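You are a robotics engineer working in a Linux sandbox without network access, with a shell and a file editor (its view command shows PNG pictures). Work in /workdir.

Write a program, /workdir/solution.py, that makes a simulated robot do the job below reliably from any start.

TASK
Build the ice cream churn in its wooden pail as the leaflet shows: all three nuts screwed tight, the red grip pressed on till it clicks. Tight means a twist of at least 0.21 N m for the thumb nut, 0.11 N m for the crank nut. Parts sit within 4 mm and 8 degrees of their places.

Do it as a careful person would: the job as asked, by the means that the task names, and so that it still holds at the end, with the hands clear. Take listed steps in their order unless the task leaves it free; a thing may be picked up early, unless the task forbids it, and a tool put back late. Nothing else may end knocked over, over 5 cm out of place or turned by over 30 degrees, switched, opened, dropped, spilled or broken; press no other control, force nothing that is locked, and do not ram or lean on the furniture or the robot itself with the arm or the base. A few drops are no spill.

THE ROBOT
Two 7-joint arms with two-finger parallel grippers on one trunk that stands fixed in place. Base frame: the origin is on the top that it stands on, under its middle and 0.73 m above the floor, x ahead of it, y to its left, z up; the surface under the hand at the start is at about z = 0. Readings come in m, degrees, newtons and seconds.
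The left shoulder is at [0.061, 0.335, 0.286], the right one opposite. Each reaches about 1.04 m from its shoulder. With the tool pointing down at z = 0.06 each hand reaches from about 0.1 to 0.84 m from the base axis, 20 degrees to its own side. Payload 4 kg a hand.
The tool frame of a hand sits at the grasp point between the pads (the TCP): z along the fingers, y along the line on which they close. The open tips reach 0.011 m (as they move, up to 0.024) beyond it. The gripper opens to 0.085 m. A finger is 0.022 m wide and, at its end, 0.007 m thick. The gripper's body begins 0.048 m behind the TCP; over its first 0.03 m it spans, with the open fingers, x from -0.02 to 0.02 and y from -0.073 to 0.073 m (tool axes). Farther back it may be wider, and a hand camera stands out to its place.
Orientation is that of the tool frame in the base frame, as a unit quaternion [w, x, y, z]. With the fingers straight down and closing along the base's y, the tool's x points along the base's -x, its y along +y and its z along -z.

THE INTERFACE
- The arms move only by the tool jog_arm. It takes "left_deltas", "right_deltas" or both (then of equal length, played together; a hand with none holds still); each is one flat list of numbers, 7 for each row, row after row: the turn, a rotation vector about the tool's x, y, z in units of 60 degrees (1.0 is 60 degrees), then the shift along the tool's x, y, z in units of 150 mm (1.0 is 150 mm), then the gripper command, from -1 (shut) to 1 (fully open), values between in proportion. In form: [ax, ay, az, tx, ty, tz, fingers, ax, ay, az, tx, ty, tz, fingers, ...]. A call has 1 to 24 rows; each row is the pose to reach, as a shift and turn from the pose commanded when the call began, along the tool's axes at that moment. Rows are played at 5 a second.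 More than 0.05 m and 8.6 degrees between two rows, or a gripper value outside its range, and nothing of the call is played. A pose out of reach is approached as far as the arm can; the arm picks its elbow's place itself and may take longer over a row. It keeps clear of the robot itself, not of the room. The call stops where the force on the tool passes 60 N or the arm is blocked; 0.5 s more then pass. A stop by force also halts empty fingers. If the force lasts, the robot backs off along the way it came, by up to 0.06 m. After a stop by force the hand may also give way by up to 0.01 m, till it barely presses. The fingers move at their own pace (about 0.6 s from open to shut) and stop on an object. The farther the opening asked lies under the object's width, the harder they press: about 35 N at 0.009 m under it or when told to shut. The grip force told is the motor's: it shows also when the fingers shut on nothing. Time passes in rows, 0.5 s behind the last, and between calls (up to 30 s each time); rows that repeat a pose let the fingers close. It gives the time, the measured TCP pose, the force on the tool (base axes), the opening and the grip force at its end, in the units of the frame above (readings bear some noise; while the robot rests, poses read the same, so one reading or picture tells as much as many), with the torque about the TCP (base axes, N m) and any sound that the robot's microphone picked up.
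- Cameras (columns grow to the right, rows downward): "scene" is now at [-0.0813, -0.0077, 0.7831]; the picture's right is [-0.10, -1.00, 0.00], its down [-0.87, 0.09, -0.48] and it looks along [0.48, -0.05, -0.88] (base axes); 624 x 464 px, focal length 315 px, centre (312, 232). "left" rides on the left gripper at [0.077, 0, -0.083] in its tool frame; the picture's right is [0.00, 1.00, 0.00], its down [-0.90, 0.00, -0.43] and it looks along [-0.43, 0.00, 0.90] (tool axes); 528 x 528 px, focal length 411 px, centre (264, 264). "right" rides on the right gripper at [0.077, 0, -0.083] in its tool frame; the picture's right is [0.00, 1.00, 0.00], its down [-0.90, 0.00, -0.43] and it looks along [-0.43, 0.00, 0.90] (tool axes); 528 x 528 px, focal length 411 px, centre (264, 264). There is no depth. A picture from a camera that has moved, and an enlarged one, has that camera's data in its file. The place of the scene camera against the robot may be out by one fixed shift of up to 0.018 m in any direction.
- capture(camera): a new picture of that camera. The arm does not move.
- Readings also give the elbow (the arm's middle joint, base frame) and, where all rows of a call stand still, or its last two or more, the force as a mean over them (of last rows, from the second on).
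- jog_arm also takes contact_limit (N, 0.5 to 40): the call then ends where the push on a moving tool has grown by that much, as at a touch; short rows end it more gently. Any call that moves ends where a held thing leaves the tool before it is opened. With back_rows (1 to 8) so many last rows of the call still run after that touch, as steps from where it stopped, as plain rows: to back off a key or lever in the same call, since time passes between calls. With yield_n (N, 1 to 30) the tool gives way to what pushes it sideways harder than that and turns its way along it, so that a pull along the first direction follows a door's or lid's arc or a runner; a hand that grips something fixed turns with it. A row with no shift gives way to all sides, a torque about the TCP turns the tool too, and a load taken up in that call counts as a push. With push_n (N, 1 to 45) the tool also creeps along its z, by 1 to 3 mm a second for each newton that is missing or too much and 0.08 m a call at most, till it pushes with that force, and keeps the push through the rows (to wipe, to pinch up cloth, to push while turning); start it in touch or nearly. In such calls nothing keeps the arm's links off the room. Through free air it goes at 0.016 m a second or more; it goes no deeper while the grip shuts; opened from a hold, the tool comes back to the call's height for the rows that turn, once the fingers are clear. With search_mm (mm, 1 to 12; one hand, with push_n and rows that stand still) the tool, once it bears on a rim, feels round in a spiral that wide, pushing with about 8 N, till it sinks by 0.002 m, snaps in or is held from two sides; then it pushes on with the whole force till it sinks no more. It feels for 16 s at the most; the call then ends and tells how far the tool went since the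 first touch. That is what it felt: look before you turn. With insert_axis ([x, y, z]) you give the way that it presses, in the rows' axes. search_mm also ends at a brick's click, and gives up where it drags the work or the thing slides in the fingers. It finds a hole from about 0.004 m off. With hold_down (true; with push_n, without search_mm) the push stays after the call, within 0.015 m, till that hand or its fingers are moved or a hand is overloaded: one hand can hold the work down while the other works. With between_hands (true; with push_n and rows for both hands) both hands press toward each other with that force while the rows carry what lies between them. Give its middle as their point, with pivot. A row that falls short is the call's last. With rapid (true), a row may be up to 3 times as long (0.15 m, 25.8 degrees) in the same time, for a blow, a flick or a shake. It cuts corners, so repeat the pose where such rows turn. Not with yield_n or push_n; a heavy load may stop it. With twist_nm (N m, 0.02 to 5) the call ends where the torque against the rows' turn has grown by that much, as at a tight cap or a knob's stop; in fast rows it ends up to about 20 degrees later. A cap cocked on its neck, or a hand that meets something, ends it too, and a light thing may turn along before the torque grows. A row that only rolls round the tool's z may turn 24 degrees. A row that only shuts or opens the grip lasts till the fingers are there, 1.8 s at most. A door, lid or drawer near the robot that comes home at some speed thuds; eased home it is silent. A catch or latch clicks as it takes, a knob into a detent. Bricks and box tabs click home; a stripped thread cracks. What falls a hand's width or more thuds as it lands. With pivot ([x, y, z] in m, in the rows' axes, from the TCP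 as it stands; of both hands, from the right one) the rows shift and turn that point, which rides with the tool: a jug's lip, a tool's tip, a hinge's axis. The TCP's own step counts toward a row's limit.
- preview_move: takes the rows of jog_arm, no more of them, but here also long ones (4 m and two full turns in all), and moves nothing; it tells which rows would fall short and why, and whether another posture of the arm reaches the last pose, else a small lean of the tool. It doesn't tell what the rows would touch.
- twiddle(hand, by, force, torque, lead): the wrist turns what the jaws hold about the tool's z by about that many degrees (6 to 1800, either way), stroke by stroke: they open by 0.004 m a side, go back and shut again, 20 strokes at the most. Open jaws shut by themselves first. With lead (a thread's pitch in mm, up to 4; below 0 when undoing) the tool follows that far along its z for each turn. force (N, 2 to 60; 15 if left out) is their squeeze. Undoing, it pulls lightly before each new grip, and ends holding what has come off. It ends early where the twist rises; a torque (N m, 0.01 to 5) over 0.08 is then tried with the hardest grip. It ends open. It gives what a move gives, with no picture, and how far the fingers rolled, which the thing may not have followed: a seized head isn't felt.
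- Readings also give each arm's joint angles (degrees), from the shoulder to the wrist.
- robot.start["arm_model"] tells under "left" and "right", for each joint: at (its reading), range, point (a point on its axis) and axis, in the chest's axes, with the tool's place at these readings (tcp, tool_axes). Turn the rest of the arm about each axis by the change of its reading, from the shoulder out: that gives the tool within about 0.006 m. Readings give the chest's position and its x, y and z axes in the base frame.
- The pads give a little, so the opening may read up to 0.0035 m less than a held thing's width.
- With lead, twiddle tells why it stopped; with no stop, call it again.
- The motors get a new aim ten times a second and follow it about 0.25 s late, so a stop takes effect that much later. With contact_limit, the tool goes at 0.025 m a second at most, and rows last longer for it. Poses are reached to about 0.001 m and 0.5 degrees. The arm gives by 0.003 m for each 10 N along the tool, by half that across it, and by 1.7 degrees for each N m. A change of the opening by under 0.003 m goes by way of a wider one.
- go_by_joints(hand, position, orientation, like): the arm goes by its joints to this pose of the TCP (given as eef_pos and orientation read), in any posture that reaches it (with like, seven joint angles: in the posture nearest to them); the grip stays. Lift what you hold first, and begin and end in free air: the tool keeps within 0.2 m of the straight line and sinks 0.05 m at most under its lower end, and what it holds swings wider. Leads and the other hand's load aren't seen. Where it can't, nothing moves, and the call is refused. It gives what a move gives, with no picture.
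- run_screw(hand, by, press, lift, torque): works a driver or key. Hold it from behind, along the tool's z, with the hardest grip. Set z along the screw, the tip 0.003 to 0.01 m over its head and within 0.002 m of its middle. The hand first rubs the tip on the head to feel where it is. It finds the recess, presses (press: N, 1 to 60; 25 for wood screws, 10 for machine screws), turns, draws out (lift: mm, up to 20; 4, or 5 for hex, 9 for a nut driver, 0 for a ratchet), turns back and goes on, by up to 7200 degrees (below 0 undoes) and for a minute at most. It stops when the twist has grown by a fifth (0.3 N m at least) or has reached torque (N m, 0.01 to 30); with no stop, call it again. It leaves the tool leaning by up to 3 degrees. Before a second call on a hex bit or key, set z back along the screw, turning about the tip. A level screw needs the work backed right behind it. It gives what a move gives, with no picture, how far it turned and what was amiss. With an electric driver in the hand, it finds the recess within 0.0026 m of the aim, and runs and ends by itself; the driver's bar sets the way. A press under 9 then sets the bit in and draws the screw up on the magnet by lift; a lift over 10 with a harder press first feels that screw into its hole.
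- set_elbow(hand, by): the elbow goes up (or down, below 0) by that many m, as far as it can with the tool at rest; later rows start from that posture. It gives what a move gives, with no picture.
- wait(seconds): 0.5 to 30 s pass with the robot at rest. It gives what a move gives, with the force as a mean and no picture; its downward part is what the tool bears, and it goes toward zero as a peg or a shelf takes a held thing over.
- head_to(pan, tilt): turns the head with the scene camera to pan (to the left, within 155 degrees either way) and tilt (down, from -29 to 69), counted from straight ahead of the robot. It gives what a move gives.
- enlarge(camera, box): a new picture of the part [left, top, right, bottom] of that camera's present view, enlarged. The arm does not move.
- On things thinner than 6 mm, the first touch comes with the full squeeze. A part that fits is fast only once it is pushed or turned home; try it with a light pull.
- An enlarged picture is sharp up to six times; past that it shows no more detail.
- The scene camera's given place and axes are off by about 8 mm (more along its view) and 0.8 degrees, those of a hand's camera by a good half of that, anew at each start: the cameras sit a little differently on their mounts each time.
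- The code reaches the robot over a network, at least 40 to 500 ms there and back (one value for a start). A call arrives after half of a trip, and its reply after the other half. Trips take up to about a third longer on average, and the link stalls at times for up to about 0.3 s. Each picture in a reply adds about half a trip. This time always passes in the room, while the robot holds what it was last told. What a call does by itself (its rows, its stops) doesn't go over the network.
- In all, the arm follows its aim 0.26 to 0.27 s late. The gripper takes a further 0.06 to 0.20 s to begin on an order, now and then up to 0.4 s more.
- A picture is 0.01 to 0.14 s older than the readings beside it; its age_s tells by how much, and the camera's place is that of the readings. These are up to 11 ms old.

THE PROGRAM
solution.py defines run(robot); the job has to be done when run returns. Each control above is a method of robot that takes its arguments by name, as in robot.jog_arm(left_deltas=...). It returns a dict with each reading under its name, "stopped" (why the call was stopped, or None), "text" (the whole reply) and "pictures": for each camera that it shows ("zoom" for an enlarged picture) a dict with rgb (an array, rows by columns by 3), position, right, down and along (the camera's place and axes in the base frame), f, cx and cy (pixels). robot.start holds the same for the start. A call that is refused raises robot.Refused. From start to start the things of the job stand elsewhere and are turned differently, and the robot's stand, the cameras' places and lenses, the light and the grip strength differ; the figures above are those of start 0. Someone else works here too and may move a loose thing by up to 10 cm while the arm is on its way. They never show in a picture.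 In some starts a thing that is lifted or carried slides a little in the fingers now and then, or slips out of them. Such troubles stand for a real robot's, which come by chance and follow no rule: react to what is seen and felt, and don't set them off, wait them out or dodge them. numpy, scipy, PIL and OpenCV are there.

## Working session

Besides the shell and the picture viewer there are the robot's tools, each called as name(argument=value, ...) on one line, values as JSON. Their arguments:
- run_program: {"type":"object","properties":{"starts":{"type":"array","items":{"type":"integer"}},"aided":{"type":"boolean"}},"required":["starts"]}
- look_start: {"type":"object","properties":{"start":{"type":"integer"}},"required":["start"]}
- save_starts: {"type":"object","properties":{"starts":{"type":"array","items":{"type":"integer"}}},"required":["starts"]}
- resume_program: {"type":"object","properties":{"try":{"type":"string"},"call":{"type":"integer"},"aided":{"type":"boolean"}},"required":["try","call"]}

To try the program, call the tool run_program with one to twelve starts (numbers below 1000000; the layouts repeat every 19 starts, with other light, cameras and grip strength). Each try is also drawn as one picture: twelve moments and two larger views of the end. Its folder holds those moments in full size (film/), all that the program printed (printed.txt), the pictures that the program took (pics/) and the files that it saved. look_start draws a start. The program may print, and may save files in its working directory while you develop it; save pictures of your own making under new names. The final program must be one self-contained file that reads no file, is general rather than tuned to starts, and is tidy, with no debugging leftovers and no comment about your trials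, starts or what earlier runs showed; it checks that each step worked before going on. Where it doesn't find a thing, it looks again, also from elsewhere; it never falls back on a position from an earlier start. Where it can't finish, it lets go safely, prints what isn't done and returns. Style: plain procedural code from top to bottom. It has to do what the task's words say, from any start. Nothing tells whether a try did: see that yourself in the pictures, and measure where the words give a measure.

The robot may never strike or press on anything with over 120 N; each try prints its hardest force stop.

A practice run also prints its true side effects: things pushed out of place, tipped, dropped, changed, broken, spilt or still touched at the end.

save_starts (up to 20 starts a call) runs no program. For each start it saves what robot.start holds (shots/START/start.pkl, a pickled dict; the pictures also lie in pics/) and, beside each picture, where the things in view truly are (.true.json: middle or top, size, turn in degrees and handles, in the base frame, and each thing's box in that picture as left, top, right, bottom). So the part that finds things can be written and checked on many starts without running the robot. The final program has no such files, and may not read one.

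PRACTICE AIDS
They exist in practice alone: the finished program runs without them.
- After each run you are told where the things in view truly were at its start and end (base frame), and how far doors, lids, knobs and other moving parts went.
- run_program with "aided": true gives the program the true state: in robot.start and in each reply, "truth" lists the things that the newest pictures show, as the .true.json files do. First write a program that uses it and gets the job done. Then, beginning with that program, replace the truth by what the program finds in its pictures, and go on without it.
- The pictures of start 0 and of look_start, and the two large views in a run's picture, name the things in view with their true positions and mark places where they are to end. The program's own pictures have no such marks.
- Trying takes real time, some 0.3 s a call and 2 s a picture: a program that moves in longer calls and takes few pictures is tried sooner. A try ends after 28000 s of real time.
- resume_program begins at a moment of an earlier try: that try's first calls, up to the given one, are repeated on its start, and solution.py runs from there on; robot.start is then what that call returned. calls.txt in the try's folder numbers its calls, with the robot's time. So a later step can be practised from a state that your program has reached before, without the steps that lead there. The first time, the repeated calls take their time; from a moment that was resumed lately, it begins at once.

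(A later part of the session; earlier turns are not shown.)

```bash
cd /workdir; cat src/j_build.py src/y_debug.py src/z_run.py; cat dev/build.py dev/xr.py dev/lg
```

```text
# ---------------------------------------------------------------- looking again


def outline_of(thing, T=None):
    return apply(thing["T"] if T is None else T, thing["skin"][::5])


def share_in_sight(thing, view):
    """The share of the thing's edges that neither the frame nor another thing keeps from the view."""
    eye = apply(inverse(thing["T"]), view["pose"][:3, 3])
    points = edges_of(thing["solids"], eye, 0.004)[0]
    points = points[~hidden_by(thing["solids"], points, eye)]
    return float(unhidden(view, apply(thing["T"], points), blockers_but(thing)).mean())


def refitted(thing, view, reaches=(0.004, 0.002, 0.001)):
    """The thing's pose with its place and yaw corrected from the view, or None if the view does not bear it out."""
    spins = thing["kind"] in SYMMETRY or tilt_of(thing["T"]) % 180 > 5
    free = (reaches[0], reaches[0], 0, 0, 0, spins * reaches[0] / thing["size"])
    T, support = fit([view], thing["solids"], thing["T"], free, reaches, blockers_but(thing), frame=pose(thing["T"][:3, 3]))
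    say("  refit", thing["kind"], "v", view["n"], ((T - thing["T"])[:2, 3] * 1e3).round(2), round(wrap(yaw_of(T) - yaw_of(thing["T"])), 1), "sup", round(support, 2), "seen", round(share_in_sight(thing, view), 2))  #DBG
    return T if support > 0.6 else None


def refit(thing, view, reaches=(0.004, 0.002, 0.001)):
    """Corrects the pose of a thing from the view. Returns whether the view bears it out."""
    T = refitted(thing, view, reaches)
    if T is not None:
        set_pose(thing, T)
    return T is not None


def forget(thing):
    """Strikes a thing, and what sits on it, from the known things."""
    for rider in [t for t in world["things"] if t["on"] is thing]:
        forget(rider)
    world["things"] = [t for t in world["things"] if t is not thing]


def give_up_place(thing):
    """Ends the step because a thing is no longer where it was."""
    world["last seen"] = thing["T"][:3, 3]
    forget(thing["on"] if thing["on"] and thing["on"]["kind"] == "holder" else thing)
    raise Trouble(f"the {thing['kind']} is not where it was")


def check_surroundings(hand, part):
    """Makes sure that the part and the loose things near it still stand where they stood."""
    view = take(hand)
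    if not refit(part, view):
        give_up_place(part)
    for thing in standing(part):
        if thing["state"] == "loose" and apart(thing["T"], part["T"]) < 0.15 + thing["size"]:
            if share_in_sight(thing, view) > 0.7 and refitted(thing, view) is None:
                give_up_place(thing)


def find_again():
    """Looks for the missing parts round where one was last seen, and then farther off."""
    if not missing_parts():
        return
    centre, views = world["last seen"], []
    hand = min(rig["calibrated"], key=lambda h: abs(norm(centre - rig["arm"][h]["shoulder"]) - 0.5))
    for radius, count in ((0.17, 2), (0.3, 3), (0.6, 5)):
        make_way(hand, [joints_for(hand, folded_pose(hand, outward_at(centre, hand), 0.5))])
        views += cover(hand, centre, radius, 0.25, count, views)
        find_all(views, centre, radius + 0.05)
        if not missing_parts():
            return
    raise Trouble("not found: " + ", ".join(missing_parts()))


def calibrate(hand, centre):
    """Calibrates the second hand's camera against the pictures of the first."""
    views = cover(hand, centre, 0.36, 0.15, 3, rolls=round_of_rolls(hand, -110, 0, 110))
    learn_grey(views, lattice(centre, 0.3, 0.03))
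    calibrate_on_spots(hand, views + world["views"])
    calibrate_on_things(hand, views)
    rig["calibrated"].add(hand)


# ---------------------------------------------------------------- taking a part and putting it down


def lower(hand, T, height, beyond=0.0, limit=6, by_way_of=()):
    """Goes to that height over T and straight down to it, stopping at a touch. Returns how far over T it ends."""
    way = [*by_way_of, raised(T, -beyond)] if by_way_of else [raised(T, height), raised(T, -beyond)]
    reply = jog(hand, way, step=max(0.002, (height + beyond) / (24 - len(way))), contact_limit=limit)
    say("  lower", round(height * 1e3), "ends", ((tool(hand) - T)[:3, 3] * 1e3).round(1), "F", reading(hand, "wrist_force"), bool(reply["stopped"]))  #DBG
    return tool(hand)[2, 3] - T[2, 3]


def holds(hand):
    width = rig["held"][hand]["width"]
    return abs(gap_of(hand) - width) < min(0.004, 0.6 * width)


def check_hold(hand):
    if not holds(hand):
        raise Trouble(f"the {rig['held'][hand]['kind']} is not between the fingers")


def pick_up(plan):
    """Looks at the part from above and again with the fingers round it, takes it and lifts it."""
    hand, part, at = plan["hand"], plan["part"], plan["pick"]
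    set_fingers(hand, at["gap"])
    travel(hand, raised(part["T"] @ plan["approach"], at["top"]), at["swivel"])
    check_surroundings(hand, part)
    short = lower(hand, part["T"] @ plan["approach"], at["top"])
    if short > 0.003 or not refit(part, take_close(hand, outline_of(part)), (0.002, 0.001)):
        rise(hand, at["top"] - short)
        give_up_place(part)
    set_fingers(hand, max(plan["width"] - 0.012, 0))
    error = inverse(tool(hand)) @ part["T"] @ plan["approach"]
    part.update(state="held", on=None, width=plan["width"], in_hand=pose(error[:3, 3] * (1, 0, 1)) @ inverse(plan["grasp"]))
    rig["held"][hand] = part
    say("  closed gap", round(gap_of(hand) * 1e3, 1), "force", reading(hand, "gripper_force"), show(error))  #DBG
    check_hold(hand)
    T = aim_of(hand)
    jog(hand, [raised(T, 0.01), raised(T, 0.02), raised(T, 0.035), raised(T, at["top"])], step=0.025)
    check_hold(hand)


def fit_in_hand(hand, view, jammed=False):
    """Corrects the pose of the held part where the view shows that it has slid or swung between the pads."""
    part, T = rig["held"][hand], view["tool"]
    frame, P = pose(apply(T, (0, 0, 0.015)), bearing(T[:3, 1]) - 90), T @ part["in_hand"]
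    (_, before), (slid, after) = (fit([view], part["solids"], P, free, reaches, (), 0.0015, frame) for free, reaches in (
        ((0.0001, 0.0001, 0.0001, 0, 0, 0.003), (0.001,)),
        ((0.0002, 0.0001, 0.005, 0, 0.08, 0.01), (0.005, 0.003, 0.0015, 0.001))))
    shifts = outline_of(part, slid) - outline_of(part, P)
    aside, down = norm(shifts[:, :2]).max(), -shifts[:, 2].min()
    say("  in hand v", view["n"], show(inverse(frame) @ slid @ inverse(P) @ frame), "shift", round(aside * 1e3, 1), round(before, 2), round(after, 2))  #DBG
    if after > max(0.6, before - 0.03) and (aside > (0.001 if jammed else 0.0025) or down > 0.0015 or after > before + 0.15):
        say("  SLID")  #DBG
        part["T"], part["in_hand"] = slid, inverse(T) @ slid


def let_go(hand, gap, top):
    """Opens the fingers a little and draws the hand straight up."""
    rig["held"][hand] = None
    set_fingers(hand, gap)
    T = aim_of(hand)
    jog(hand, [raised(T, 0.005), raised(T, 0.015), raised(T, 0.03), raised(T, max(top, 0.035))], step=0.025)


def put_in(plan):
    """Carries the held part over its seat, looks at both, lowers it, lets go, and checks how it sits."""
    hand, part, at = plan["hand"], plan["part"], plan["place"]
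    kind, pail = part["kind"], things("pail")[0]
    base, seat = base_of(kind), SEATS[kind]
    on_base = inverse(plan["base pose"]) @ plan["goal"]

    def goal():
        G = base["T"] @ on_base
        return G if kind in SYMMETRY else shifted(plan["goal"], (G - plan["goal"])[:3, 3])

    def target(height):
        return raised(goal(), height) @ inverse(part["in_hand"])

    travel(hand, target(at["top"]), at["swivel"])
    check_hold(hand)
    view = take(hand)
    fit_in_hand(hand, view)
    refit(pail, view)
    height = seat.first + 0.01
    for attempt in range(5):
        jog(hand, [target(height)], step=0.02)
        check_hold(hand)
        view = take_close(hand, np.vstack([outline_of(part, raised(goal(), h)) for h in (0, height)]))
        fit_in_hand(hand, view, attempt > 0)
        if kind == "thumb nut" or share_in_sight(base, view) > 0.35:
            refit(base, view, (0.002, 0.001, 0.0005))
        aside = (things(CENTRED_BY.get(kind, seat.base))[0]["T"] - base["T"])[:3, 3] * (1, 1, 0)
        way = [target(height), target(seat.last + 0.004), shifted(target(seat.last + 0.001), aside)] if aside.any() else []
        T = shifted(target(at["stop"]), aside)
        short = lower(hand, T, height - at["stop"], 0 if at["stop"] else 0.002, by_way_of=way)
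        if short > seat.last / 2 and attempt >= 2:
            jog(hand, [], rest=2, push_n=6, search_mm=3, insert_axis=(-tool(hand)[2, :3]).tolist())
            rig["aim"][hand] = None
            short = tool(hand)[2, 3] - T[2, 3]
            say("  searched", round(short * 1e3, 1))  #DBG
        check_hold(hand)
        if short <= seat.last / 2:
            break
    else:
        jog(hand, [target(at["top"])], step=0.02)
        raise Trouble(f"the {kind} does not go in")
    part.update(T=shifted(goal(), aside), state="placed", on=base)
    let_go(hand, at["gap"], at["top"] - at["stop"])
    check_seated(hand, part)


def check_seated(hand, part):
    view = take_close(hand, outline_of(part))
    free = (0.001, 0.001, 0.003, 0.01, 0.01, 0.05 * (part["kind"] in SYMMETRY))
    T, support = fit([view], part["solids"], part["T"], free, (0.004, 0.002, 0.001), blockers_but(part))
    say("  seated v", view["n"], show(inverse(part["T"]) @ T), round(support, 2))  #DBG
    refit(part, view, (0.002, 0.001))


def seat_next(kind):
    """Takes a loose part of this kind to the next free seat."""
    plan = plan_seating(kind, things(kind, "loose"))
    if plan is None:
        raise Trouble(f"the {kind} cannot be reached")
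    plan["base pose"] = base_of(kind)["T"]
    hand, part = plan["hand"], plan["part"]
    say("PLAN", kind, hand, round(plan["cost"], 1), "at", show(part["T"]), "grasp", show(plan["grasp"] @ POINTING_DOWN), plan["pick"], plan["place"])  #DBG
    ends = ((part["T"] @ plan["approach"], plan["pick"]), (plan["goal"] @ plan["grasp"], plan["place"]))
    postures = [joints_for(hand, raised(T, h), at["swivel"]) for T, at in ends for h in (at["stop"], at["top"])]
    make_way(hand, postures + [np.mean(postures, axis=0)])
    if hand not in rig["calibrated"]:
        calibrate(hand, (part["T"] + plan["goal"])[:3, 3] / 2)
        return seat_next(kind)
    pick_up(plan)
    put_in(plan)


# ---------------------------------------------------------------- turning things about their axes


def over(thing, tip, width, roll):
    """The right tool's pose with the fingertips at that height on the thing's axis, rolled clockwise."""
    place = thing["T"][:3, 3]
    return pose(place + UP * (tip + reach_of_tips(width)), outward_at(place) + 180 - roll) @ POINTING_DOWN


def come_over(T, gap):
    """Brings the right hand, opened to gap, to 6 cm over T."""
    q = joints_for("right", raised(T, 0.06))
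    if q is None:
        raise Trouble("the right arm does not reach over the pail")
    make_way("right", [q])
    set_fingers("right", gap)
    travel("right", raised(T, 0.06))


def come_round(thing, tip, width, roll):
    """Looks at the thing from above and lowers the open right hand round it."""
    come_over(over(thing, tip, width, roll), width + 0.013)
    refit(things("pail")[0], take("right"))
    if not refit(thing, take_close("right", outline_of(thing)), (0.002, 0.001)):
        raise Trouble(f"the {thing['kind']} is not to be seen in its place")
    if lower("right", over(thing, tip, width, roll), 0.06) > 0.003:
        rise("right", 0.06)
        raise Trouble(f"the hand met something over the {thing['kind']}")


def roll_by(angle, gap=None, turn=23, pause=0, **options):
    """Rolls the right hand clockwise about its own axis, giving way sideways. Returns whether a twist stopped it."""
    T, count = aim_of("right"), int(np.ceil(abs(angle) / turn))
    way = [T] * pause + [T @ pose(yaw=angle * k / count) for k in range(1, count + 1)]
    reply = jog("right", way, gap, turn=24, yield_n=2, **options)
    return "torque grew" in (reply["stopped"] or "")


def find_turn(thing, solids, view):
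    """Finds anew how a thing that spins on its axis is turned."""
    others = blockers_but(thing) + [([s for s in thing["solids"] if s not in solids], thing["T"])]
    T = best_turn(thing["kind"], solids, [view], thing["T"], others)
    period = SYMMETRY[thing["kind"]]
    say("  turn", thing["kind"], "v", view["n"], round(wrap(yaw_of(T) - yaw_of(thing["T"]), period)))  #DBG
    set_pose(thing, thing["T"] @ pose(yaw=wrap(yaw_of(T) - yaw_of(thing["T"]), period)))
    return refit(thing, view, (0.002, 0.001))


def offer_slot():
    """Turns the dasher till an empty slot is on the side away from the right arm, and centres it in the can."""
    dasher, can = base_of("slat"), base_of("dasher")
    for _ in range(4):
        place = dasher["T"][:3, 3]
        angle = wrap(bearing(free_seats("slat")[0][:3, 3] - place) - outward_at(place))
        if abs(angle) < 25:
            return
        come_round(dasher, 0.135, 0.0137, -angle / 2)
        set_fingers("right", 0)
        jog("right", [raised(aim_of("right"), 0.002)])
        roll_by(angle)
        set_pose(dasher, pose((*can["T"][:2, 3], place[2]), yaw_of(dasher["T"]) - angle))
        take("right")
        lower("right", over(dasher, 0.135, 0.0137, angle / 2), 0.002, 0.001)
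        let_go("right", 0.027, 0.06)
        refit(dasher, take_close("right", outline_of(dasher)))
    raise Trouble("the dasher does not turn")


# For each nut: its width, the height of its foot when tight, the push on it while it runs down, the twist that tells
# that it is down, and the twist to end with. The dasher spins freely unless it is pressed on its pivot.
Nut = collections.namedtuple("Nut", "width height push snug tight")
NUTS = {"thumb nut": Nut(0.0296, 0.165, 0, 0.1, 0.27), "crank nut": Nut(0.028, 0.1875, 11, 0.08, 0.14)}
STROKE = 200


def stroke(nut, push, torque, turn):
    """Grips the nut, turns it till the twist has grown by torque, and lets go. Returns the angle at which it stopped."""
    hand, size = "right", NUTS[nut["kind"]]
    here = aim_of(hand)
    level = pose((*here[:2, 3], size.height + 0.008 + reach_of_tips(size.width)), yaw_of(here @ POINTING_DOWN))
    jog(hand, [level @ POINTING_DOWN], 0, rest=3, yield_n=2)
    pushing = dict(push_n=push) if push else {}
    if push:
        jog(hand, [], rest=3, **pushing)
    first = aim_of(hand)
    stopped = roll_by(min(STROKE, 18 * turn), turn=turn, twist_nm=torque, **pushing)
    turned = (yaw_of(first) - yaw_of(tool(hand)) + 20) % 360 - 20
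    say("  stroke", push, torque, "p", (first[:3, 3] * 1e3).round(1), (tool(hand)[:3, 3] * 1e3).round(1), "turned", round(turned), stopped, "F", reading(hand, "wrist_force"), "Mz", reading(hand, "moment")[2], "q", reading(hand, "joint angles")[[2, 6]].round())  #DBG
    if push and not stopped:
        jog(hand, [raised(aim_of(hand), push * 0.0003)])
    set_fingers(hand, size.width + 0.013)
    roll_by(-turned)
    return turned if stopped else None


def screw(nut):
    """Runs the nut down its thread, then tightens it till it bears the full twist without turning on."""
    size = NUTS[nut["kind"]]
    come_round(nut, size.height + 0.008 - nut["T"][2, 3], size.width, -STROKE / 2)
    for _ in range(16):
        if stroke(nut, size.push, size.snug, 23) is not None:
            break
    push, tight = size.push and size.push + 3, False
    for _ in range(8):
        turned = stroke(nut, push, size.tight, 4)
        tight = turned is not None and turned < 15
        if tight:
            break
        push += 2 * (push > 0 and turned is None)
    let_go("right", size.width + 0.013, 0.06)
    refit(things("pail")[0], take("right"))
    nut["T"] = raised(nut["T"], size.height - nut["T"][2, 3])
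    check_seated("right", nut)
    if not tight:
        raise Trouble(f"the {nut['kind']} does not tighten")
    nut["tight"] = True


def align_crank():
    """Spins the crank by its nut, the way that tightens, till it lies along the bridge."""
    crank, nut = things("crank")[0], things("crank nut")[0]
    width = NUTS["crank nut"].width
    for _ in range(4):
        come_over(over(nut, 0.02, width, 0), width + 0.013)
        find_turn(crank, crank["solids"], take("right"))
        angle = yaw_of(crank["T"]) - yaw_of(things("bridge")[0]["T"])
        if abs(wrap(angle, 180)) < 4:
            return
        come_round(nut, 0.008, width, -angle % 180 / 2 - 90)
        jog("right", [], 0, rest=3, yield_n=2)
        roll_by(angle % 180)
        set_pose(crank, crank["T"] @ pose(yaw=-(angle % 180)))
        let_go("right", width + 0.013, 0.06)
    raise Trouble("the crank does not come to lie along the bridge")


def press_grip():
    """Presses on the grip with the closed fingertips till it clicks."""
    grip = things("grip")[0]
    for push in (10, 20, 30):
        if world["clicked"]:
            return
        come_over(over(grip, 0.046, 0, 0), 0)
        refit(grip, take_close("right", outline_of(grip)), (0.002, 0.001))
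        lower("right", over(grip, 0.046, 0, 0), 0.06, 0.008, push)
        rise("right", 0.06)
    if not world["clicked"]:
        raise Trouble("the grip does not click")
import pickle, time  #DBG
TEST = {}  #DBG
np.set_printoptions(precision=4, suppress=True, linewidth=200)  #DBG
def say(*a):  #DBG
    with open('log.txt', 'a') as f: print(f"[{rig.get('n', 0)} {rig['now']['time']:.0f}s]", *a, file=f)  #DBG
def show(T): return f"{(T[:3,3]*1e3).round(1)} ypr {Rotation.from_matrix(T[:3,:3]).as_euler('ZYX',degrees=True).round(1)}"  #DBG
def trace(name, arguments, reply):  #DBG
    rig['n'] = rig.get('n', 0) + 1  #DBG
    extra = [l for l in reply['text'].split('\n') if not l.startswith(('left_', 'right_', 'chest', 'head pan', 'time:', 'taken', 'left joints', 'right joints', 'stops so far', 'truth')) and 'cx and cy' not in l]  #DBG
    if extra or reply['stopped']: say('   <', name, {k: v for k, v in arguments.items() if 'deltas' not in k and k not in ('like', 'orientation', 'position')}, ' | '.join(extra)[:400])  #DBG
    if 'truth' in reply: TEST['truth'] = reply['truth']  #DBG
def keep_view(view):  #DBG
    view['n'] = rig['n']  #DBG
    with open(f"v{rig['n']:04d}.pkl", 'wb') as f: pickle.dump(dict(view, cache={}, rgb=cv2.imencode('.jpg', view['rgb'], [1, 97])[1] if TEST.get('jpg', 1) else view['rgb'], now={k: v for k, v in rig['now'].items() if k != 'pictures'}, truth=TEST.get('truth'), things=[(t['kind'], t['state'], t['T'], t['solids'] if t['kind'] not in SHAPES else None) for t in world['things']]), f)  #DBG
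def keep_state(tag=''):  #DBG
    light = lambda v: dict(v, open=None, cache={}, rgb=cv2.imencode('.jpg', v['rgb'], [1, 97])[1])  #DBG
    with open(f"s{rig['n']:04d}.pkl", 'wb') as f: pickle.dump(({k: v for k, v in rig.items() if k not in ('robot', 'shapes', 'lens')}, dict(world, views=[light(v) for v in world['views']] if tag == 'survey' else [])), f)  #DBG
    say('STATE', tag)  #DBG


# ---------------------------------------------------------------- the job


def recover():
    """Frees the hands after a trouble and finds again what is missing."""
    for hand in HANDS:
        part = rig["held"][hand]
        if part:
            raise RuntimeError("held")
    find_again()


def persist(step, *arguments):
    """Does the step, and after a trouble puts things in order and tries again."""
    for attempt in range(4):
        try:
            return step(*arguments)
        except Trouble as trouble:
            say("TROUBLE", trouble)  #DBG
            keep_state("trouble")  #DBG
            if attempt == 3:
                raise
            recover()


def build():
    for kind in list(PARTS)[1:]:
        while things(kind, "loose"):
            keep_state(kind)  #DBG
            if kind == "slat":
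                persist(offer_slot)
            persist(seat_next, kind)
        for nut in [t for t in things(kind) if kind.endswith("nut") and not t.get("tight")]:
            keep_state("screw")  #DBG
            persist(screw, nut)
        if kind == "bush" and things("crank", "loose"):
            dasher = things("dasher")[0]
            hand = min(HANDS, key=lambda h: apart(tool(h), raised(dasher["T"], 0.2)))
            find_turn(dasher, DASHER[1:2], take_close(hand, apply(dasher["T"], lattice((0, 0), 0.02, 0.01, 0.16))))
        if kind == "crank nut":
            persist(align_crank)
            world["clicked"] = False
    persist(press_grip)


def run(robot):
    connect(robot)
    try:
        survey()
        things("pail")[0]["state"] = "placed"
        keep_state("survey")  #DBG
        build()
        rise("right", 0.1)
    except Trouble as trouble:
        print("Not finished:", trouble)
    except RuntimeError as e: print("gave up", e); look_about()  #DBG
    say("END")  #DBG
def look_about():  #DBG
    for hand in HANDS:  #DBG
        if rig["held"][hand]: take(hand); rise(hand, 0.1); take(hand)  #DBG
    take("scene")  #DBG
"""build.py [extra.py] : debug build (extra replaces z_run); build.py final : stripped build"""
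import sys,glob
arg=sys.argv[1] if len(sys.argv)>1 else None
fs=sorted(glob.glob('/workdir/src/*.py'))
txt=''.join(open(f).read() for f in fs)
if arg=='final':
    txt='\n'.join(l for l in txt.split('\n') if not l.rstrip().endswith('#DBG')).rstrip()+'\n'
elif arg: txt+='\n\n'+open(arg).read()
open('/workdir/solution.py','w').write(txt)
compile(txt,'solution.py','exec'); print(len(txt.split('\n')),'lines')
def resume(robot,run,n):
    now=robot.start
    class R: start=pickle.load(open(f"/workdir/shots/{int(run.split('start')[1])%19}/start.pkl",'rb'))
    connect(R); r,w=pickle.load(open(f'/workdir/runs/{run}/s{n:04d}.pkl','rb')); rig.update(r); world.update(w); world.setdefault('clicked',False); rig['robot']=robot
    if 'lens' not in r:
        v=pickle.load(open(sorted(__import__('glob').glob(f'/workdir/runs/{run}/v*.pkl'))[0],'rb')) if 0 else None
    for h in HANDS:
        import glob,json
        for f in sorted(glob.glob(f'/workdir/runs/{run}/v*.pkl')):
            v=pickle.load(open(f,'rb'))
            if v['camera']==h: rig['lens'][h]['f']=v['f']/v['zoom']; break
    if 'left_eef_pos' in now: rig['now']=now
    if not world['views']:
        import glob
        for f in sorted(glob.glob(f"/workdir/runs/*_start{run.split('start')[1]}/s0*.pkl")):
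            w=pickle.load(open(f,'rb'))[1]
            if w['views']: world['views']=w['views']; break
    for v in world['views']:
        if v['rgb'].ndim<3: v['rgb']=cv2.imdecode(v['rgb'],1)
def st(msg,h='right'):
    T=tool(h); say(msg,'p',(T[:3,3]*1e3).round(1),'tilt',round(180-tilt_of(T),1),'gap',round(gap_of(h)*1e3,1),'F',rig['now'].get(h+'_mean force',reading(h,'wrist_force')),'M',reading(h,'moment'),'q',reading(h,'joint angles').round())
#!/bin/sh
# lg run [from-pattern] : compact log
sed 's/ypr//; s/np.float64//g; s/; the commanded pose now lies.*//; s/the force on the tool changed by as much as was asked/TOUCH/; s/ (right hand)//; s/{.gap.*//' /workdir/runs/$1/log.txt | tr -s ' ' | awk -v p="${2:-.}" '$0~p{f=1} f' | cut -c1-${3:-170}
```

```bash
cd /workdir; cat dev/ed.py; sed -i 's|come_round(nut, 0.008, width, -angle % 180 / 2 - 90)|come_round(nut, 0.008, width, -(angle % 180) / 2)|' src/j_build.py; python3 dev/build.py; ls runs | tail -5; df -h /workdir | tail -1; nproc
```

```text
def sub(f,a,b,n=1):
    s=open(f).read(); assert s.count(a)>=1,(f,a); open(f,'w').write(s.replace(a,b) if n==0 else s.replace(a,b,n))
def between(f,a,b,new):
    s=open(f).read(); i=s.index(a); j=s.index(b,i) if b else len(s); open(f,'w').write(s[:i]+new+s[j:])
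1876 lines
030_start22
030_start31
030_start35
031_start31
032_start31
/dev/vda        252G  1.9G   80G   3% /
2
```

run_program(starts=[40,42,43,45,48,52,55,56], aided=true)

```text
start 40: the program ran to its end; ended at 472 s after 196 calls; force stops 0; side effects: churn slat is still touched; picture: runs/033_start40/film.png
truly, at the start (base frame, m): churn pail middle [0.268, -0.297, 0.089], turned -170.0 degrees; freezer pack middle [0.37, 0.099, 0.048], turned -47.0 degrees; freezer pack middle [0.468, -0.2, 0.048], turned -11.0 degrees; freezer pack middle [0.476, -0.313, 0.048], turned 25.0 degrees; freezer pack middle [0.429, -0.443, 0.048], turned -81.0 degrees; freezer pack middle [0.5, -0.002, 0.048], turned -101.0 degrees; freezer pack middle [0.494, -0.468, 0.048], turned -56.0 degrees; scraper slat middle [0.41, 0.027, 0.054], turned -10.0 degrees; scraper slat middle [0.403, -0.013, 0.054], turned -10.0 degrees; churn can middle [0.289, -0.042, 0.054], turned 15.0 degrees; churn dasher middle [0.469, -0.122, 0.093], turned -88.0 degrees; can lid middle [0.326, -0.624, 0.014], turned -58.0 degrees; churn bridge middle [0.334, -0.507, 0.008], turned -1.0 degrees; bearing bush middle [0.612, 0.065, 0.01], turned -123.0 degrees; thumb nut middle [0.299, 0.064, 0.009], turned 138.0 degrees; thumb nut middle [0.173, 0.102, 0.009], turned 62.0 degrees
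truly, at the end (base frame, m): churn pail middle [0.268, -0.297, 0.089], turned -170.0 degrees; freezer pack middle [0.317, -0.255, 0.06], turned 131.0 degrees; freezer pack middle [0.329, -0.319, 0.06], turned -108.0 degrees; freezer pack middle [0.257, -0.233, 0.06], turned 11.0 degrees; freezer pack middle [0.218, -0.339, 0.06], turned -51.0 degrees; freezer pack middle [0.28, -0.361, 0.06], turned -170.0 degrees; freezer pack middle [0.207, -0.275, 0.06], turned 70.0 degrees; scraper slat middle [0.409, 0.026, 0.054], turned -11.0 degrees; scraper slat middle [0.294, -0.296, 0.369], turned 12.0 degrees; churn can middle [0.268, -0.298, 0.066], turned -7.0 degrees; churn dasher middle [0.267, -0.299, 0.109], turned -166.0 degrees; can lid middle [0.326, -0.624, 0.014], turned -58.0 degrees; churn bridge middle [0.334, -0.507, 0.008], turned -1.0 degrees; bearing bush middle [0.612, 0.065, 0.01], turned -123.0 degrees; churn crank middle [0.116, -0.484, 0.023], turned 139.0 degrees; thumb nut middle [0.299, 0.064, 0.009], turned 138.0 degrees
gave up held

start 42: the program ran to its end; ended at 219 s after 81 calls; force stops 0; side effects: none; picture: runs/033_start42/film.png
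truly, at the start (base frame, m): churn pail middle [0.189, -0.055, 0.089], turned 8.0 degrees; freezer pack middle [0.347, -0.044, 0.048], turned 108.0 degrees; freezer pack middle [0.405, 0.02, 0.048], turned -122.0 degrees; freezer pack middle [0.361, -0.128, 0.048], turned 5.0 degrees; freezer pack middle [0.424, -0.14, 0.048], turned 123.0 degrees; freezer pack middle [0.464, -0.029, 0.048], turned -69.0 degrees; freezer pack middle [0.559, 0.242, 0.048], turned 20.0 degrees; scraper slat middle [0.397, 0.289, 0.054], turned -22.0 degrees; scraper slat middle [0.382, 0.252, 0.054], turned -22.0 degrees; churn can middle [0.22, 0.138, 0.054], turned 91.0 degrees; churn dasher middle [0.41, 0.141, 0.093], turned -70.0 degrees; can lid middle [0.338, -0.346, 0.014], turned -73.0 degrees; churn bridge middle [0.284, -0.217, 0.008], turned -1.0 degrees; bearing bush middle [0.147, 0.365, 0.01], turned 176.0 degrees; thumb nut middle [0.313, 0.146, 0.009], turned 179.0 degrees; thumb nut middle [0.005, 0.107, 0.009], turned -6.0 degrees
truly, at the end (base frame, m): churn pail middle [0.188, -0.055, 0.089], turned 8.0 degrees; freezer pack middle [0.347, -0.044, 0.048], turned 108.0 degrees; freezer pack middle [0.138, -0.094, 0.06], turned -51.0 degrees; freezer pack middle [0.198, -0.121, 0.06], turned 8.0 degrees; freezer pack middle [0.186, -0.057, 0.03], turned -176.0 degrees; freezer pack middle [0.464, -0.029, 0.048], turned -69.0 degrees; freezer pack middle [0.559, 0.242, 0.048], turned 20.0 degrees; scraper slat middle [0.397, 0.289, 0.054], turned -22.0 degrees; scraper slat middle [0.382, 0.252, 0.054], turned -22.0 degrees; churn can middle [0.22, 0.138, 0.054], turned 91.0 degrees; churn dasher middle [0.41, 0.141, 0.093], turned -70.0 degrees; can lid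 middle [0.338, -0.346, 0.014], turned -73.0 degrees; churn bridge middle [0.284, -0.217, 0.008], turned -1.0 degrees; bearing bush middle [0.147, 0.365, 0.01], turned 176.0 degrees; churn crank middle [0.157, -0.427, 0.023], turned -66.0 degrees; thumb nut middle [0.313, 0.146, 0.009], turned 179.0 degrees
gave up held

start 43: the program ran to its end; ended at 150 s after 52 calls; force stops 0; side effects: none; picture: runs/033_start43/film.png
truly, at the start (base frame, m): churn pail middle [0.28, -0.3, 0.089], turned -90.0 degrees; freezer pack middle [0.429, -0.301, 0.048], turned 159.0 degrees; freezer pack middle [0.456, -0.403, 0.048], turned 179.0 degrees; freezer pack middle [0.503, -0.58, 0.048], turned -114.0 degrees; freezer pack middle [0.356, -0.126, 0.048], turned 67.0 degrees; freezer pack middle [0.432, -0.575, 0.048], turned -167.0 degrees; freezer pack middle [0.147, -0.323, 0.048], turned -34.0 degrees; scraper slat middle [0.347, 0.055, 0.054], turned 5.0 degrees; scraper slat middle [0.35, 0.016, 0.054], turned 5.0 degrees; churn can middle [0.197, -0.069, 0.054], turned -171.0 degrees; churn dasher middle [0.491, 0.039, 0.093], turned 127.0 degrees; can lid middle [0.308, -0.608, 0.014], turned -9.0 degrees; churn bridge middle [0.357, -0.466, 0.008], turned -7.0 degrees; bearing bush middle [0.419, -0.11, 0.01], turned 158.0 degrees; thumb nut middle [0.303, -0.102, 0.009], turned -102.0 degrees; thumb nut middle [0.176, 0.023, 0.009], turned 106.0 degrees
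truly, at the end (base frame, m): churn pail middle [0.28, -0.3, 0.089], turned -90.0 degrees; freezer pack middle [0.216, -0.301, 0.072], turned 92.0 degrees; freezer pack middle [0.503, -0.58, 0.048], turned -114.0 degrees; freezer pack middle [0.356, -0.126, 0.048], turned 67.0 degrees; freezer pack middle [0.432, -0.575, 0.048], turned -167.0 degrees; freezer pack middle [0.147, -0.323, 0.048], turned -34.0 degrees; scraper slat middle [0.347, 0.055, 0.054], turned 5.0 degrees; scraper slat middle [0.35, 0.016, 0.054], turned 5.0 degrees; churn can middle [0.197, -0.069, 0.054], turned -171.0 degrees; churn dasher middle [0.491, 0.039, 0.093], turned 127.0 degrees; can lid middle [0.308, -0.608, 0.014], turned -9.0 degrees; churn bridge middle [0.357, -0.466, 0.008], turned -7.0 degrees; bearing bush middle [0.419, -0.11, 0.01], turned 158.0 degrees; churn crank middle [0.134, -0.477, 0.023], turned -113.0 degrees; thumb nut middle [0.303, -0.102, 0.009], turned -102.0 degrees; thumb nut middle [0.176, 0.023, 0.009], turned 106.0 degrees
gave up held

start 45: the program ran to its end; ended at 155 s after 59 calls; force stops 0; side effects: none; picture: runs/033_start45/film.png
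truly, at the start (base frame, m): churn pail middle [0.23, -0.4, 0.089], turned -90.0 degrees; freezer pack middle [0.396, -0.412, 0.048], turned -30.0 degrees; freezer pack middle [0.059, -0.434, 0.048], turned 165.0 degrees; freezer pack middle [0.372, -0.347, 0.048], turned -89.0 degrees; freezer pack middle [0.267, -0.186, 0.048], turned -101.0 degrees; freezer pack middle [0.365, -0.488, 0.048], turned -95.0 degrees; scraper slat middle [0.263, -0.051, 0.054], turned 8.0 degrees; scraper slat middle [0.269, -0.091, 0.054], turned 8.0 degrees; churn can middle [0.085, -0.193, 0.054], turned 169.0 degrees; churn dasher middle [0.366, -0.211, 0.093], turned -94.0 degrees; can lid middle [0.074, -0.614, 0.014], turned 59.0 degrees; churn bridge middle [0.31, -0.566, 0.008], turned 9.0 degrees; bearing bush middle [0.37, -0.079, 0.01], turned -108.0 degrees; thumb nut middle [-0.013, -0.189, 0.009], turned 106.0 degrees; thumb nut middle [0.013, -0.099, 0.009], turned 168.0 degrees; crank nut middle [0.25, -0.762, 0.012], turned -36.0 degrees
truly, at the end (base frame, m): churn pail middle [0.23, -0.4, 0.089], turned -90.0 degrees; freezer pack middle [0.396, -0.412, 0.048], turned -30.0 degrees; freezer pack middle [0.059, -0.434, 0.048], turned 165.0 degrees; freezer pack middle [0.264, -0.683, 0.048], turned -53.0 degrees; freezer pack middle [0.372, -0.347, 0.048], turned -89.0 degrees; freezer pack middle [0.267, -0.186, 0.048], turned -101.0 degrees; freezer pack middle [0.365, -0.488, 0.048], turned -95.0 degrees; scraper slat middle [0.263, -0.051, 0.054], turned 8.0 degrees; scraper slat middle [0.269, -0.091, 0.054], turned 8.0 degrees; churn can middle [0.085, -0.193, 0.054], turned 169.0 degrees; churn dasher middle [0.366, -0.211, 0.093], turned -94.0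 degrees; can lid middle [0.074, -0.614, 0.014], turned 59.0 degrees; churn bridge middle [0.31, -0.566, 0.008], turned 9.0 degrees; bearing bush middle [0.37, -0.079, 0.01], turned -108.0 degrees; churn crank middle [0.406, -0.79, 0.023], turned 168.0 degrees; thumb nut middle [-0.013, -0.189, 0.009], turned 106.0 degrees
Not finished: not found: thumb nut

start 48: the program ran to its end; ended at 164 s after 56 calls; force stops 0; side effects: none; picture: runs/033_start48/film.png
truly, at the start (base frame, m): churn pail middle [0.272, -0.058, 0.089], turned -88.0 degrees; freezer pack middle [0.461, 0.235, 0.048], turned -12.0 degrees; freezer pack middle [0.421, 0.033, 0.048], turned -108.0 degrees; freezer pack middle [0.394, -0.049, 0.048], turned -87.0 degrees; freezer pack middle [0.47, 0.026, 0.048], turned -90.0 degrees; freezer pack middle [0.46, -0.237, 0.048], turned -96.0 degrees; freezer pack middle [0.397, -0.313, 0.048], turned -8.0 degrees; scraper slat middle [0.369, 0.289, 0.054], turned 21.0 degrees; scraper slat middle [0.383, 0.251, 0.054], turned 21.0 degrees; churn can middle [0.209, 0.16, 0.054], turned -90.0 degrees; churn dasher middle [0.358, 0.145, 0.093], turned 130.0 degrees; can lid middle [0.29, -0.337, 0.014], turned -77.0 degrees; churn bridge middle [0.289, -0.211, 0.008], turned 1.0 degrees; bearing bush middle [0.123, -0.056, 0.01], turned 128.0 degrees; churn crank middle [0.165, -0.289, 0.023], turned -33.0 degrees; thumb nut middle [0.3, 0.306, 0.009], turned 87.0 degrees
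truly, at the end (base frame, m): churn pail middle [0.272, -0.058, 0.089], turned -88.0 degrees; freezer pack middle [0.461, 0.235, 0.048], turned -12.0 degrees; freezer pack middle [0.421, 0.033, 0.048], turned -108.0 degrees; freezer pack middle [0.394, -0.049, 0.048], turned -87.0 degrees; freezer pack middle [0.47, 0.026, 0.048], turned -90.0 degrees; freezer pack middle [0.46, -0.237, 0.048], turned -96.0 degrees; freezer pack middle [0.397, -0.313, 0.048], turned -8.0 degrees; scraper slat middle [0.369, 0.289, 0.054], turned 21.0 degrees; scraper slat middle [0.383, 0.251, 0.054], turned 21.0 degrees; churn can middle [0.209, 0.16, 0.054], turned -90.0 degrees; churn dasher middle [0.358, 0.145, 0.093], turned 130.0 degrees; can lid middle [0.29, -0.337, 0.014], turned -77.0 degrees; churn bridge middle [0.289, -0.211, 0.008], turned 1.0 degrees; bearing bush middle [0.123, -0.056, 0.01], turned 128.0 degrees; churn crank middle [0.165, -0.289, 0.023], turned -33.0 degrees; thumb nut middle [0.3, 0.306, 0.009], turned 87.0 degrees
Not finished: not found: crank nut

start 52: the program ran to its end; ended at 407 s after 175 calls; force stops 0; side effects: none; picture: runs/033_start52/film.png
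truly, at the start (base frame, m): churn pail middle [0.33, 0.0, 0.089], turned -90.0 degrees; freezer pack middle [0.322, 0.254, 0.048], turned -52.0 degrees; freezer pack middle [0.46, -0.012, 0.048], turned -83.0 degrees; freezer pack middle [0.509, -0.073, 0.048], turned -108.0 degrees; freezer pack middle [0.345, 0.155, 0.048], turned 85.0 degrees; freezer pack middle [0.172, 0.09, 0.048], turned 133.0 degrees; freezer pack middle [0.468, -0.156, 0.048], turned 99.0 degrees; scraper slat middle [0.454, 0.32, 0.054], turned 8.0 degrees; scraper slat middle [0.459, 0.28, 0.054], turned 8.0 degrees; churn can middle [0.202, 0.231, 0.054], turned -97.0 degrees; churn dasher middle [0.464, 0.18, 0.093], turned -98.0 degrees; can lid middle [0.372, -0.302, 0.014], turned -104.0 degrees; churn bridge middle [0.147, -0.139, 0.008], turned -69.0 degrees; bearing bush middle [0.335, 0.386, 0.01], turned 21.0 degrees; churn crank middle [0.502, -0.361, 0.023], turned 91.0 degrees; thumb nut middle [0.273, 0.34, 0.009], turned 79.0 degrees
truly, at the end (base frame, m): churn pail middle [0.33, 0.0, 0.089], turned -90.0 degrees; freezer pack middle [0.265, 0.0, 0.06], turned -90.0 degrees; freezer pack middle [0.363, 0.056, 0.06], turned 150.0 degrees; freezer pack middle [0.297, -0.055, 0.06], turned 149.0 degrees; freezer pack middle [0.395, 0.0, 0.06], turned 90.0 degrees; freezer pack middle [0.297, 0.056, 0.06], turned 30.0 degrees; freezer pack middle [0.362, -0.056, 0.06], turned 29.0 degrees; scraper slat middle [0.398, 0.164, 0.003], turned -71.0 degrees; scraper slat middle [0.459, 0.28, 0.054], turned 8.0 degrees; churn can middle [0.33, 0.0, 0.066], turned -113.0 degrees; churn dasher middle [0.33, -0.001, 0.109], turned -121.0 degrees; can lid middle [0.372,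 -0.302, 0.014], turned -104.0 degrees; churn bridge middle [0.147, -0.139, 0.008], turned -69.0 degrees; bearing bush middle [0.335, 0.386, 0.01], turned 21.0 degrees; churn crank middle [0.502, -0.361, 0.023], turned 91.0 degrees; thumb nut middle [0.273, 0.34, 0.009], turned 79.0 degrees
gave up held

start 55: the program ran to its end; ended at 1105 s after 467 calls; force stops 0; side effects: churn crank is still touched; picture: runs/033_start55/film.png
truly, at the start (base frame, m): churn pail middle [0.229, -0.123, 0.089], turned 180.0 degrees; freezer pack middle [0.163, 0.043, 0.048], turned -37.0 degrees; freezer pack middle [0.383, 0.026, 0.048], turned 17.0 degrees; freezer pack middle [0.501, -0.252, 0.048], turned 84.0 degrees; freezer pack middle [0.457, -0.098, 0.048], turned -57.0 degrees; freezer pack middle [0.508, -0.033, 0.048], turned -105.0 degrees; freezer pack middle [0.446, -0.183, 0.048], turned -34.0 degrees; scraper slat middle [0.529, 0.217, 0.054], turned -20.0 degrees; scraper slat middle [0.515, 0.179, 0.054], turned -20.0 degrees; churn can middle [0.325, 0.14, 0.054], turned -88.0 degrees; churn dasher middle [0.473, 0.065, 0.093], turned 3.0 degrees; can lid middle [0.433, -0.399, 0.014], turned -21.0 degrees; churn bridge middle [0.35, -0.26, 0.008], turned 0.0 degrees; bearing bush middle [0.444, 0.227, 0.01], turned 101.0 degrees; churn crank middle [0.282, -0.451, 0.023], turned 13.0 degrees; thumb nut middle [0.105, 0.249, 0.009], turned -77.0 degrees
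truly, at the end (base frame, m): churn pail middle [0.227, -0.123, 0.089], turned 179.0 degrees; freezer pack middle [0.17, -0.154, 0.06], turned -61.0 degrees; freezer pack middle [0.283, -0.091, 0.06], turned -61.0 degrees; freezer pack middle [0.283, -0.156, 0.06], turned 58.0 degrees; freezer pack middle [0.227, -0.058, 0.06], turned -1.0 degrees; freezer pack middle [0.226, -0.188, 0.06], turned 179.0 degrees; freezer pack middle [0.172, -0.089, 0.06], turned 60.0 degrees; scraper slat middle [0.248, -0.099, 0.066], turned -130.0 degrees; scraper slat middle [0.208, -0.146, 0.066], turned -130.0 degrees; churn can middle [0.228, -0.123, 0.066], turned 168.0 degrees; churn dasher middle [0.228, -0.123, 0.109], turned -130.0 degrees; can lid middle [0.228, -0.123, 0.126], turned 38.0 degrees; churn bridge middle [0.228, -0.123, 0.158], turned -1.0 degrees; bearing bush middle [0.227, -0.123, 0.163], turned 133.0 degrees; churn crank middle [0.257, -0.127, 0.343], turned -5.0 degrees; thumb nut middle [0.328, -0.125, 0.174], turned 8.0 degrees
gave up held

start 56: the program ran to its end; ended at 187 s after 75 calls; force stops 0; side effects: none; picture: runs/033_start56/film.png
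truly, at the start (base frame, m): churn pail middle [0.219, -0.474, 0.089], turned 178.0 degrees; freezer pack middle [0.323, -0.127, 0.048], turned -137.0 degrees; freezer pack middle [0.513, -0.687, 0.048], turned 78.0 degrees; freezer pack middle [0.346, -0.25, 0.048], turned 155.0 degrees; freezer pack middle [0.375, -0.434, 0.048], turned -113.0 degrees; freezer pack middle [0.476, -0.462, 0.048], turned -117.0 degrees; scraper slat middle [0.545, -0.196, 0.054], turned -3.0 degrees; scraper slat middle [0.543, -0.236, 0.054], turned -3.0 degrees; churn can middle [0.188, -0.292, 0.054], turned 8.0 degrees; churn dasher middle [0.465, -0.325, 0.093], turned -90.0 degrees; can lid middle [0.297, -0.767, 0.014], turned -68.0 degrees; churn bridge middle [0.457, -0.655, 0.008], turned -89.0 degrees; bearing bush middle [0.197, -0.138, 0.01], turned -97.0 degrees; churn crank middle [0.105, -0.708, 0.023], turned -81.0 degrees; thumb nut middle [0.323, -0.328, 0.009], turned 161.0 degrees; thumb nut middle [0.06, -0.228, 0.009], turned -76.0 degrees
truly, at the end (base frame, m): churn pail middle [0.219, -0.474, 0.089], turned 178.0 degrees; freezer pack middle [0.222, -0.408, 0.06], turned 177.0 degrees; freezer pack middle [0.571, -0.806, 0.048], turned 68.0 degrees; freezer pack middle [0.511, -0.69, 0.048], turned 78.0 degrees; freezer pack middle [0.375, -0.434, 0.048], turned -113.0 degrees; freezer pack middle [0.476, -0.462, 0.048], turned -117.0 degrees; scraper slat middle [0.545, -0.196, 0.054], turned -3.0 degrees; scraper slat middle [0.543, -0.236, 0.054], turned -3.0 degrees; churn can middle [0.188, -0.292, 0.054], turned 8.0 degrees; churn dasher middle [0.465, -0.325, 0.093], turned -90.0 degrees; can lid middle [0.297, -0.767, 0.014], turned -68.0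 degrees; churn bridge middle [0.457, -0.655, 0.008], turned -89.0 degrees; bearing bush middle [0.197, -0.138, 0.01], turned -97.0 degrees; churn crank middle [0.105, -0.708, 0.023], turned -81.0 degrees; thumb nut middle [0.323, -0.328, 0.009], turned 161.0 degrees; thumb nut middle [0.06, -0.228, 0.009], turned -76.0 degrees
gave up held
```

```bash
cd /workdir; for r in 40 42 43 52 55 56; do echo "== $r"; dev/lg 033_start$r . 200 | grep -v "leg\|STATE" | tail -n 12; done
```

```text
== 40
[185 425s] refit dasher v 185 [-1.78 -1.38] 0.6 sup 0.98 seen 0.49
[186 428s] < jog_arm {'contact_limit': 6} stopped in row 12: TOUCH
[186 428s] lower 100 ends [ 0.8 -0.6 59.5] F [0. 0.1 0.8] True
[187 446s] < jog_arm {'push_n': 6, 'search_mm': 3, 'insert_axis': [0.02952834283563983, -0.0029514987742850106, 0.9995595858298623]} the right tool went since the first touch: [0.0011, -0.0026, -0.000
[187 446s] searched 59.2
[189 447s] in hand v 189 [-0. 0. 0.9] [ 0.2 -0.4 -0. ] shift 0.6 0.83 0.85
[190 450s] < jog_arm {'contact_limit': 6} stopped in row 12: TOUCH
[190 450s] lower 100 ends [ 0.4 0.7 59.5] F [ 0. -0.2 1.2] True
[191 467s] < jog_arm {'push_n': 6, 'search_mm': 3, 'insert_axis': [0.03444898257166748, 0.005946077671444283, 0.9993887690784319]} the right tool went since the first touch: [0.0009, -0.0021, -0.0005]
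[191 467s] searched 58.8
[192 470s] TROUBLE the slat does not go in
[196 471s] END
== 42
[67 194s] seated v 67 [0.2 0.3 0.7] [-1.1 -0. 0.1] 0.91
[67 194s] refit pack v 67 [-0.13 0.05] -0.8 sup 0.9 seen 0.85
[67 194s] PLAN pack right 7.5 at [ 424.7 -139.9 0. ] [120.5 0. 0. ] grasp [-12. 0. 93.9] ypr [ -0. -30. -0.] 
[71 202s] refit pack v 71 [-0.69 0.2 ] 1.4 sup 0.94 seen 0.91
[71 202s] refit pack v 71 [ 0.75 -0.83] 0.8 sup 0.87 seen 0.97
[71 202s] refit pack v 71 [-0.37 -1.22] -0.3 sup 0.87 seen 1.0
[72 208s] lower 110 ends [-1. 1.5 -0.2] F [ 0.7 -0.8 0. ] False
[73 208s] refit pack v 73 [ 0.47 -0.58] 0.2 sup 0.98 seen 1.0
[74 209s] closed gap 22.1 force 38.2 [ 2.2 -0.4 -0.7] [-0.2 -0.1 -0.1]
[77 217s] < go_by_joints {'hand': 'right'} stopped: the held thing left the tool; the commanded pose is now the measured one
[77 217s] TROUBLE the right arm was stopped on its way: stopped: the held thing left the tool; the commanded pose is now the measured one
[81 218s] END
== 43
[39 127s] closed gap 46.3 force 42.9 [ 0.2 0.4 -0.2] [ 0.5 -0.2 0.2]
[42 133s] in hand v 42 [ 0. 0.1 -0.4] [-0.2 -1.6 0. ] shift 2.4 0.88 0.95
[42 133s] refit pail v 42 [ 0.52 -0.31] 0.1 sup 0.95 seen 0.12
[44 135s] in hand v 44 [-0. 0.1 -0.6] [-0.1 -1.5 0. ] shift 2.1 0.95 0.95
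[45 141s] < jog_arm {'contact_limit': 6} stopped in row 23: TOUCH
[45 141s] lower 104 ends [ 2.6 0.4 13.5] F [0.4 0.2 1.3] True
[47 143s] in hand v 47 [-0. 0.1 -0.6] [-0.1 -1.4 0. ] shift 2.0 0.91 0.96
[47 143s] SLID
[48 147s] < jog_arm {'contact_limit': 6} stopped in row 16: the held thing left the tool; the commanded pose is now the measured one
[48 147s] lower 104 ends [ 1.7 -0.6 43.7] F [-0.2 0.3 -0.2] True
[48 147s] TROUBLE the pack is not between the fingers
[52 149s] END
== 52
[163 381s] mount left [ 0.63 3.81 -0.76] [ 0.573 0.079 -0.227] 1949 0.00028
[163 381s] mount change left [ 2. -0.69 0.02] [-0.025 -0.158 0.069] 19 0.97
[163 381s] PLAN slat left 5.5 at [454.9 319.7 8. ] [7.5 0. 0. ] grasp [ 2.5 -0. 104.2] ypr [180. -0. 0.] 
[166 393s] refit slat v 166 [-0.4 -1.26] 0.9 sup 0.91 seen 0.8
[166 393s] refit thumb nut v 166 [-0.57 0.04] 0.0 sup 0.99 seen 1.0
[166 393s] refit slat v 166 [-0.9 -1.28] -0.5 sup 0.96 seen 0.8
[167 398s] lower 112 ends [-0.3 -0. -0.5] F [-0.8 -0.2 0.5] False
[168 398s] refit slat v 168 [0.09 0.05] -0.7 sup 0.95 seen 0.8
[169 400s] closed gap 5.2 force 19.8 [ 0.2 -0.1 0. ] [ 0.4 -0.2 -0.1]
[171 405s] < go_by_joints {'hand': 'left'} heard: thud | stopped (left hand): the held thing left the tool; the commanded pose is now the measured one
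[171 405s] TROUBLE the left arm was stopped on its way: stopped (left hand): the held thing left the tool; the commanded pose is now the measured one
[175 407s] END
== 55
[456 1059s] in hand v 456 [-0.1 0. 0.2] [-0.1 -0. 0. ] shift 0.2 0.99 0.99
[457 1063s] < jog_arm {'contact_limit': 6} stopped in row 18: TOUCH
[457 1063s] lower 40 ends [-1. 0.6 16.1] F [0.2 0.2 0.1] True
[458 1080s] < jog_arm {'push_n': 6, 'search_mm': 3, 'insert_axis': [0.5001429725583824, 0.006519966688469288, 0.8659182969742856]} the right tool went since the first touch: [0.0017, 0.0013, 0.0001]
[458 1080s] searched 16.1
[460 1081s] in hand v 460 [-0. 0. 0.1] [-0.1 -0. 0. ] shift 0.2 0.99 1.0
[461 1085s] < jog_arm {'contact_limit': 6} stopped in row 16: TOUCH
[461 1085s] lower 40 ends [ 1.3 0.8 16.3] F [ 0.5 -0.5 0.1] True
[462 1102s] < jog_arm {'push_n': 6, 'search_mm': 3, 'insert_axis': [0.4993959926688621, 0.001878285910211805, 0.8663718107996826]} the right tool went since the first touch: [-0.0026, -0.0016, 0.0004]
[462 1102s] searched 16.4
[463 1103s] TROUBLE the crank does not go in
[467 1104s] END
== 56
[61 166s] lower 91 ends [2.1 0.5 0.7] F [-0.1 -0.4 -1.1] False
[64 169s] seated v 64 [0.5 0.8 0.3] [ 1.1 0.2 -0.5] 0.9
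[64 169s] refit pack v 64 [0.88 1.65] 0.7 sup 0.94 seen 0.61
[64 169s] PLAN pack right 4.2 at [ 512.8 -686.4 0. ] [79.3 0. 0. ] grasp [-6.2 0. 96.3] ypr [ -0. -15. 0.] 
[67 175s] refit pack v 67 [0.32 0.43] -1.2 sup 0.94 seen 1.0
[67 175s] refit bridge v 67 [0.4 0.26] -0.0 sup 0.88 seen 0.85
[68 181s] lower 80 ends [-0.6 1.4 0.3] F [-0.3 -0.3 0.8] False
[69 181s] refit pack v 69 [-0.21 -0.67] 0.0 sup 0.99 seen 1.0
[70 183s] closed gap 22.0 force 25.2 [ 1.8 -0.5 -0.8] [ 0. -0.1 0.1]
[71 185s] < jog_arm {} stopped in row 5: the held thing left the tool; the commanded pose is now the measured one
[71 185s] TROUBLE the pack is not between the fingers
[75 186s] END
```

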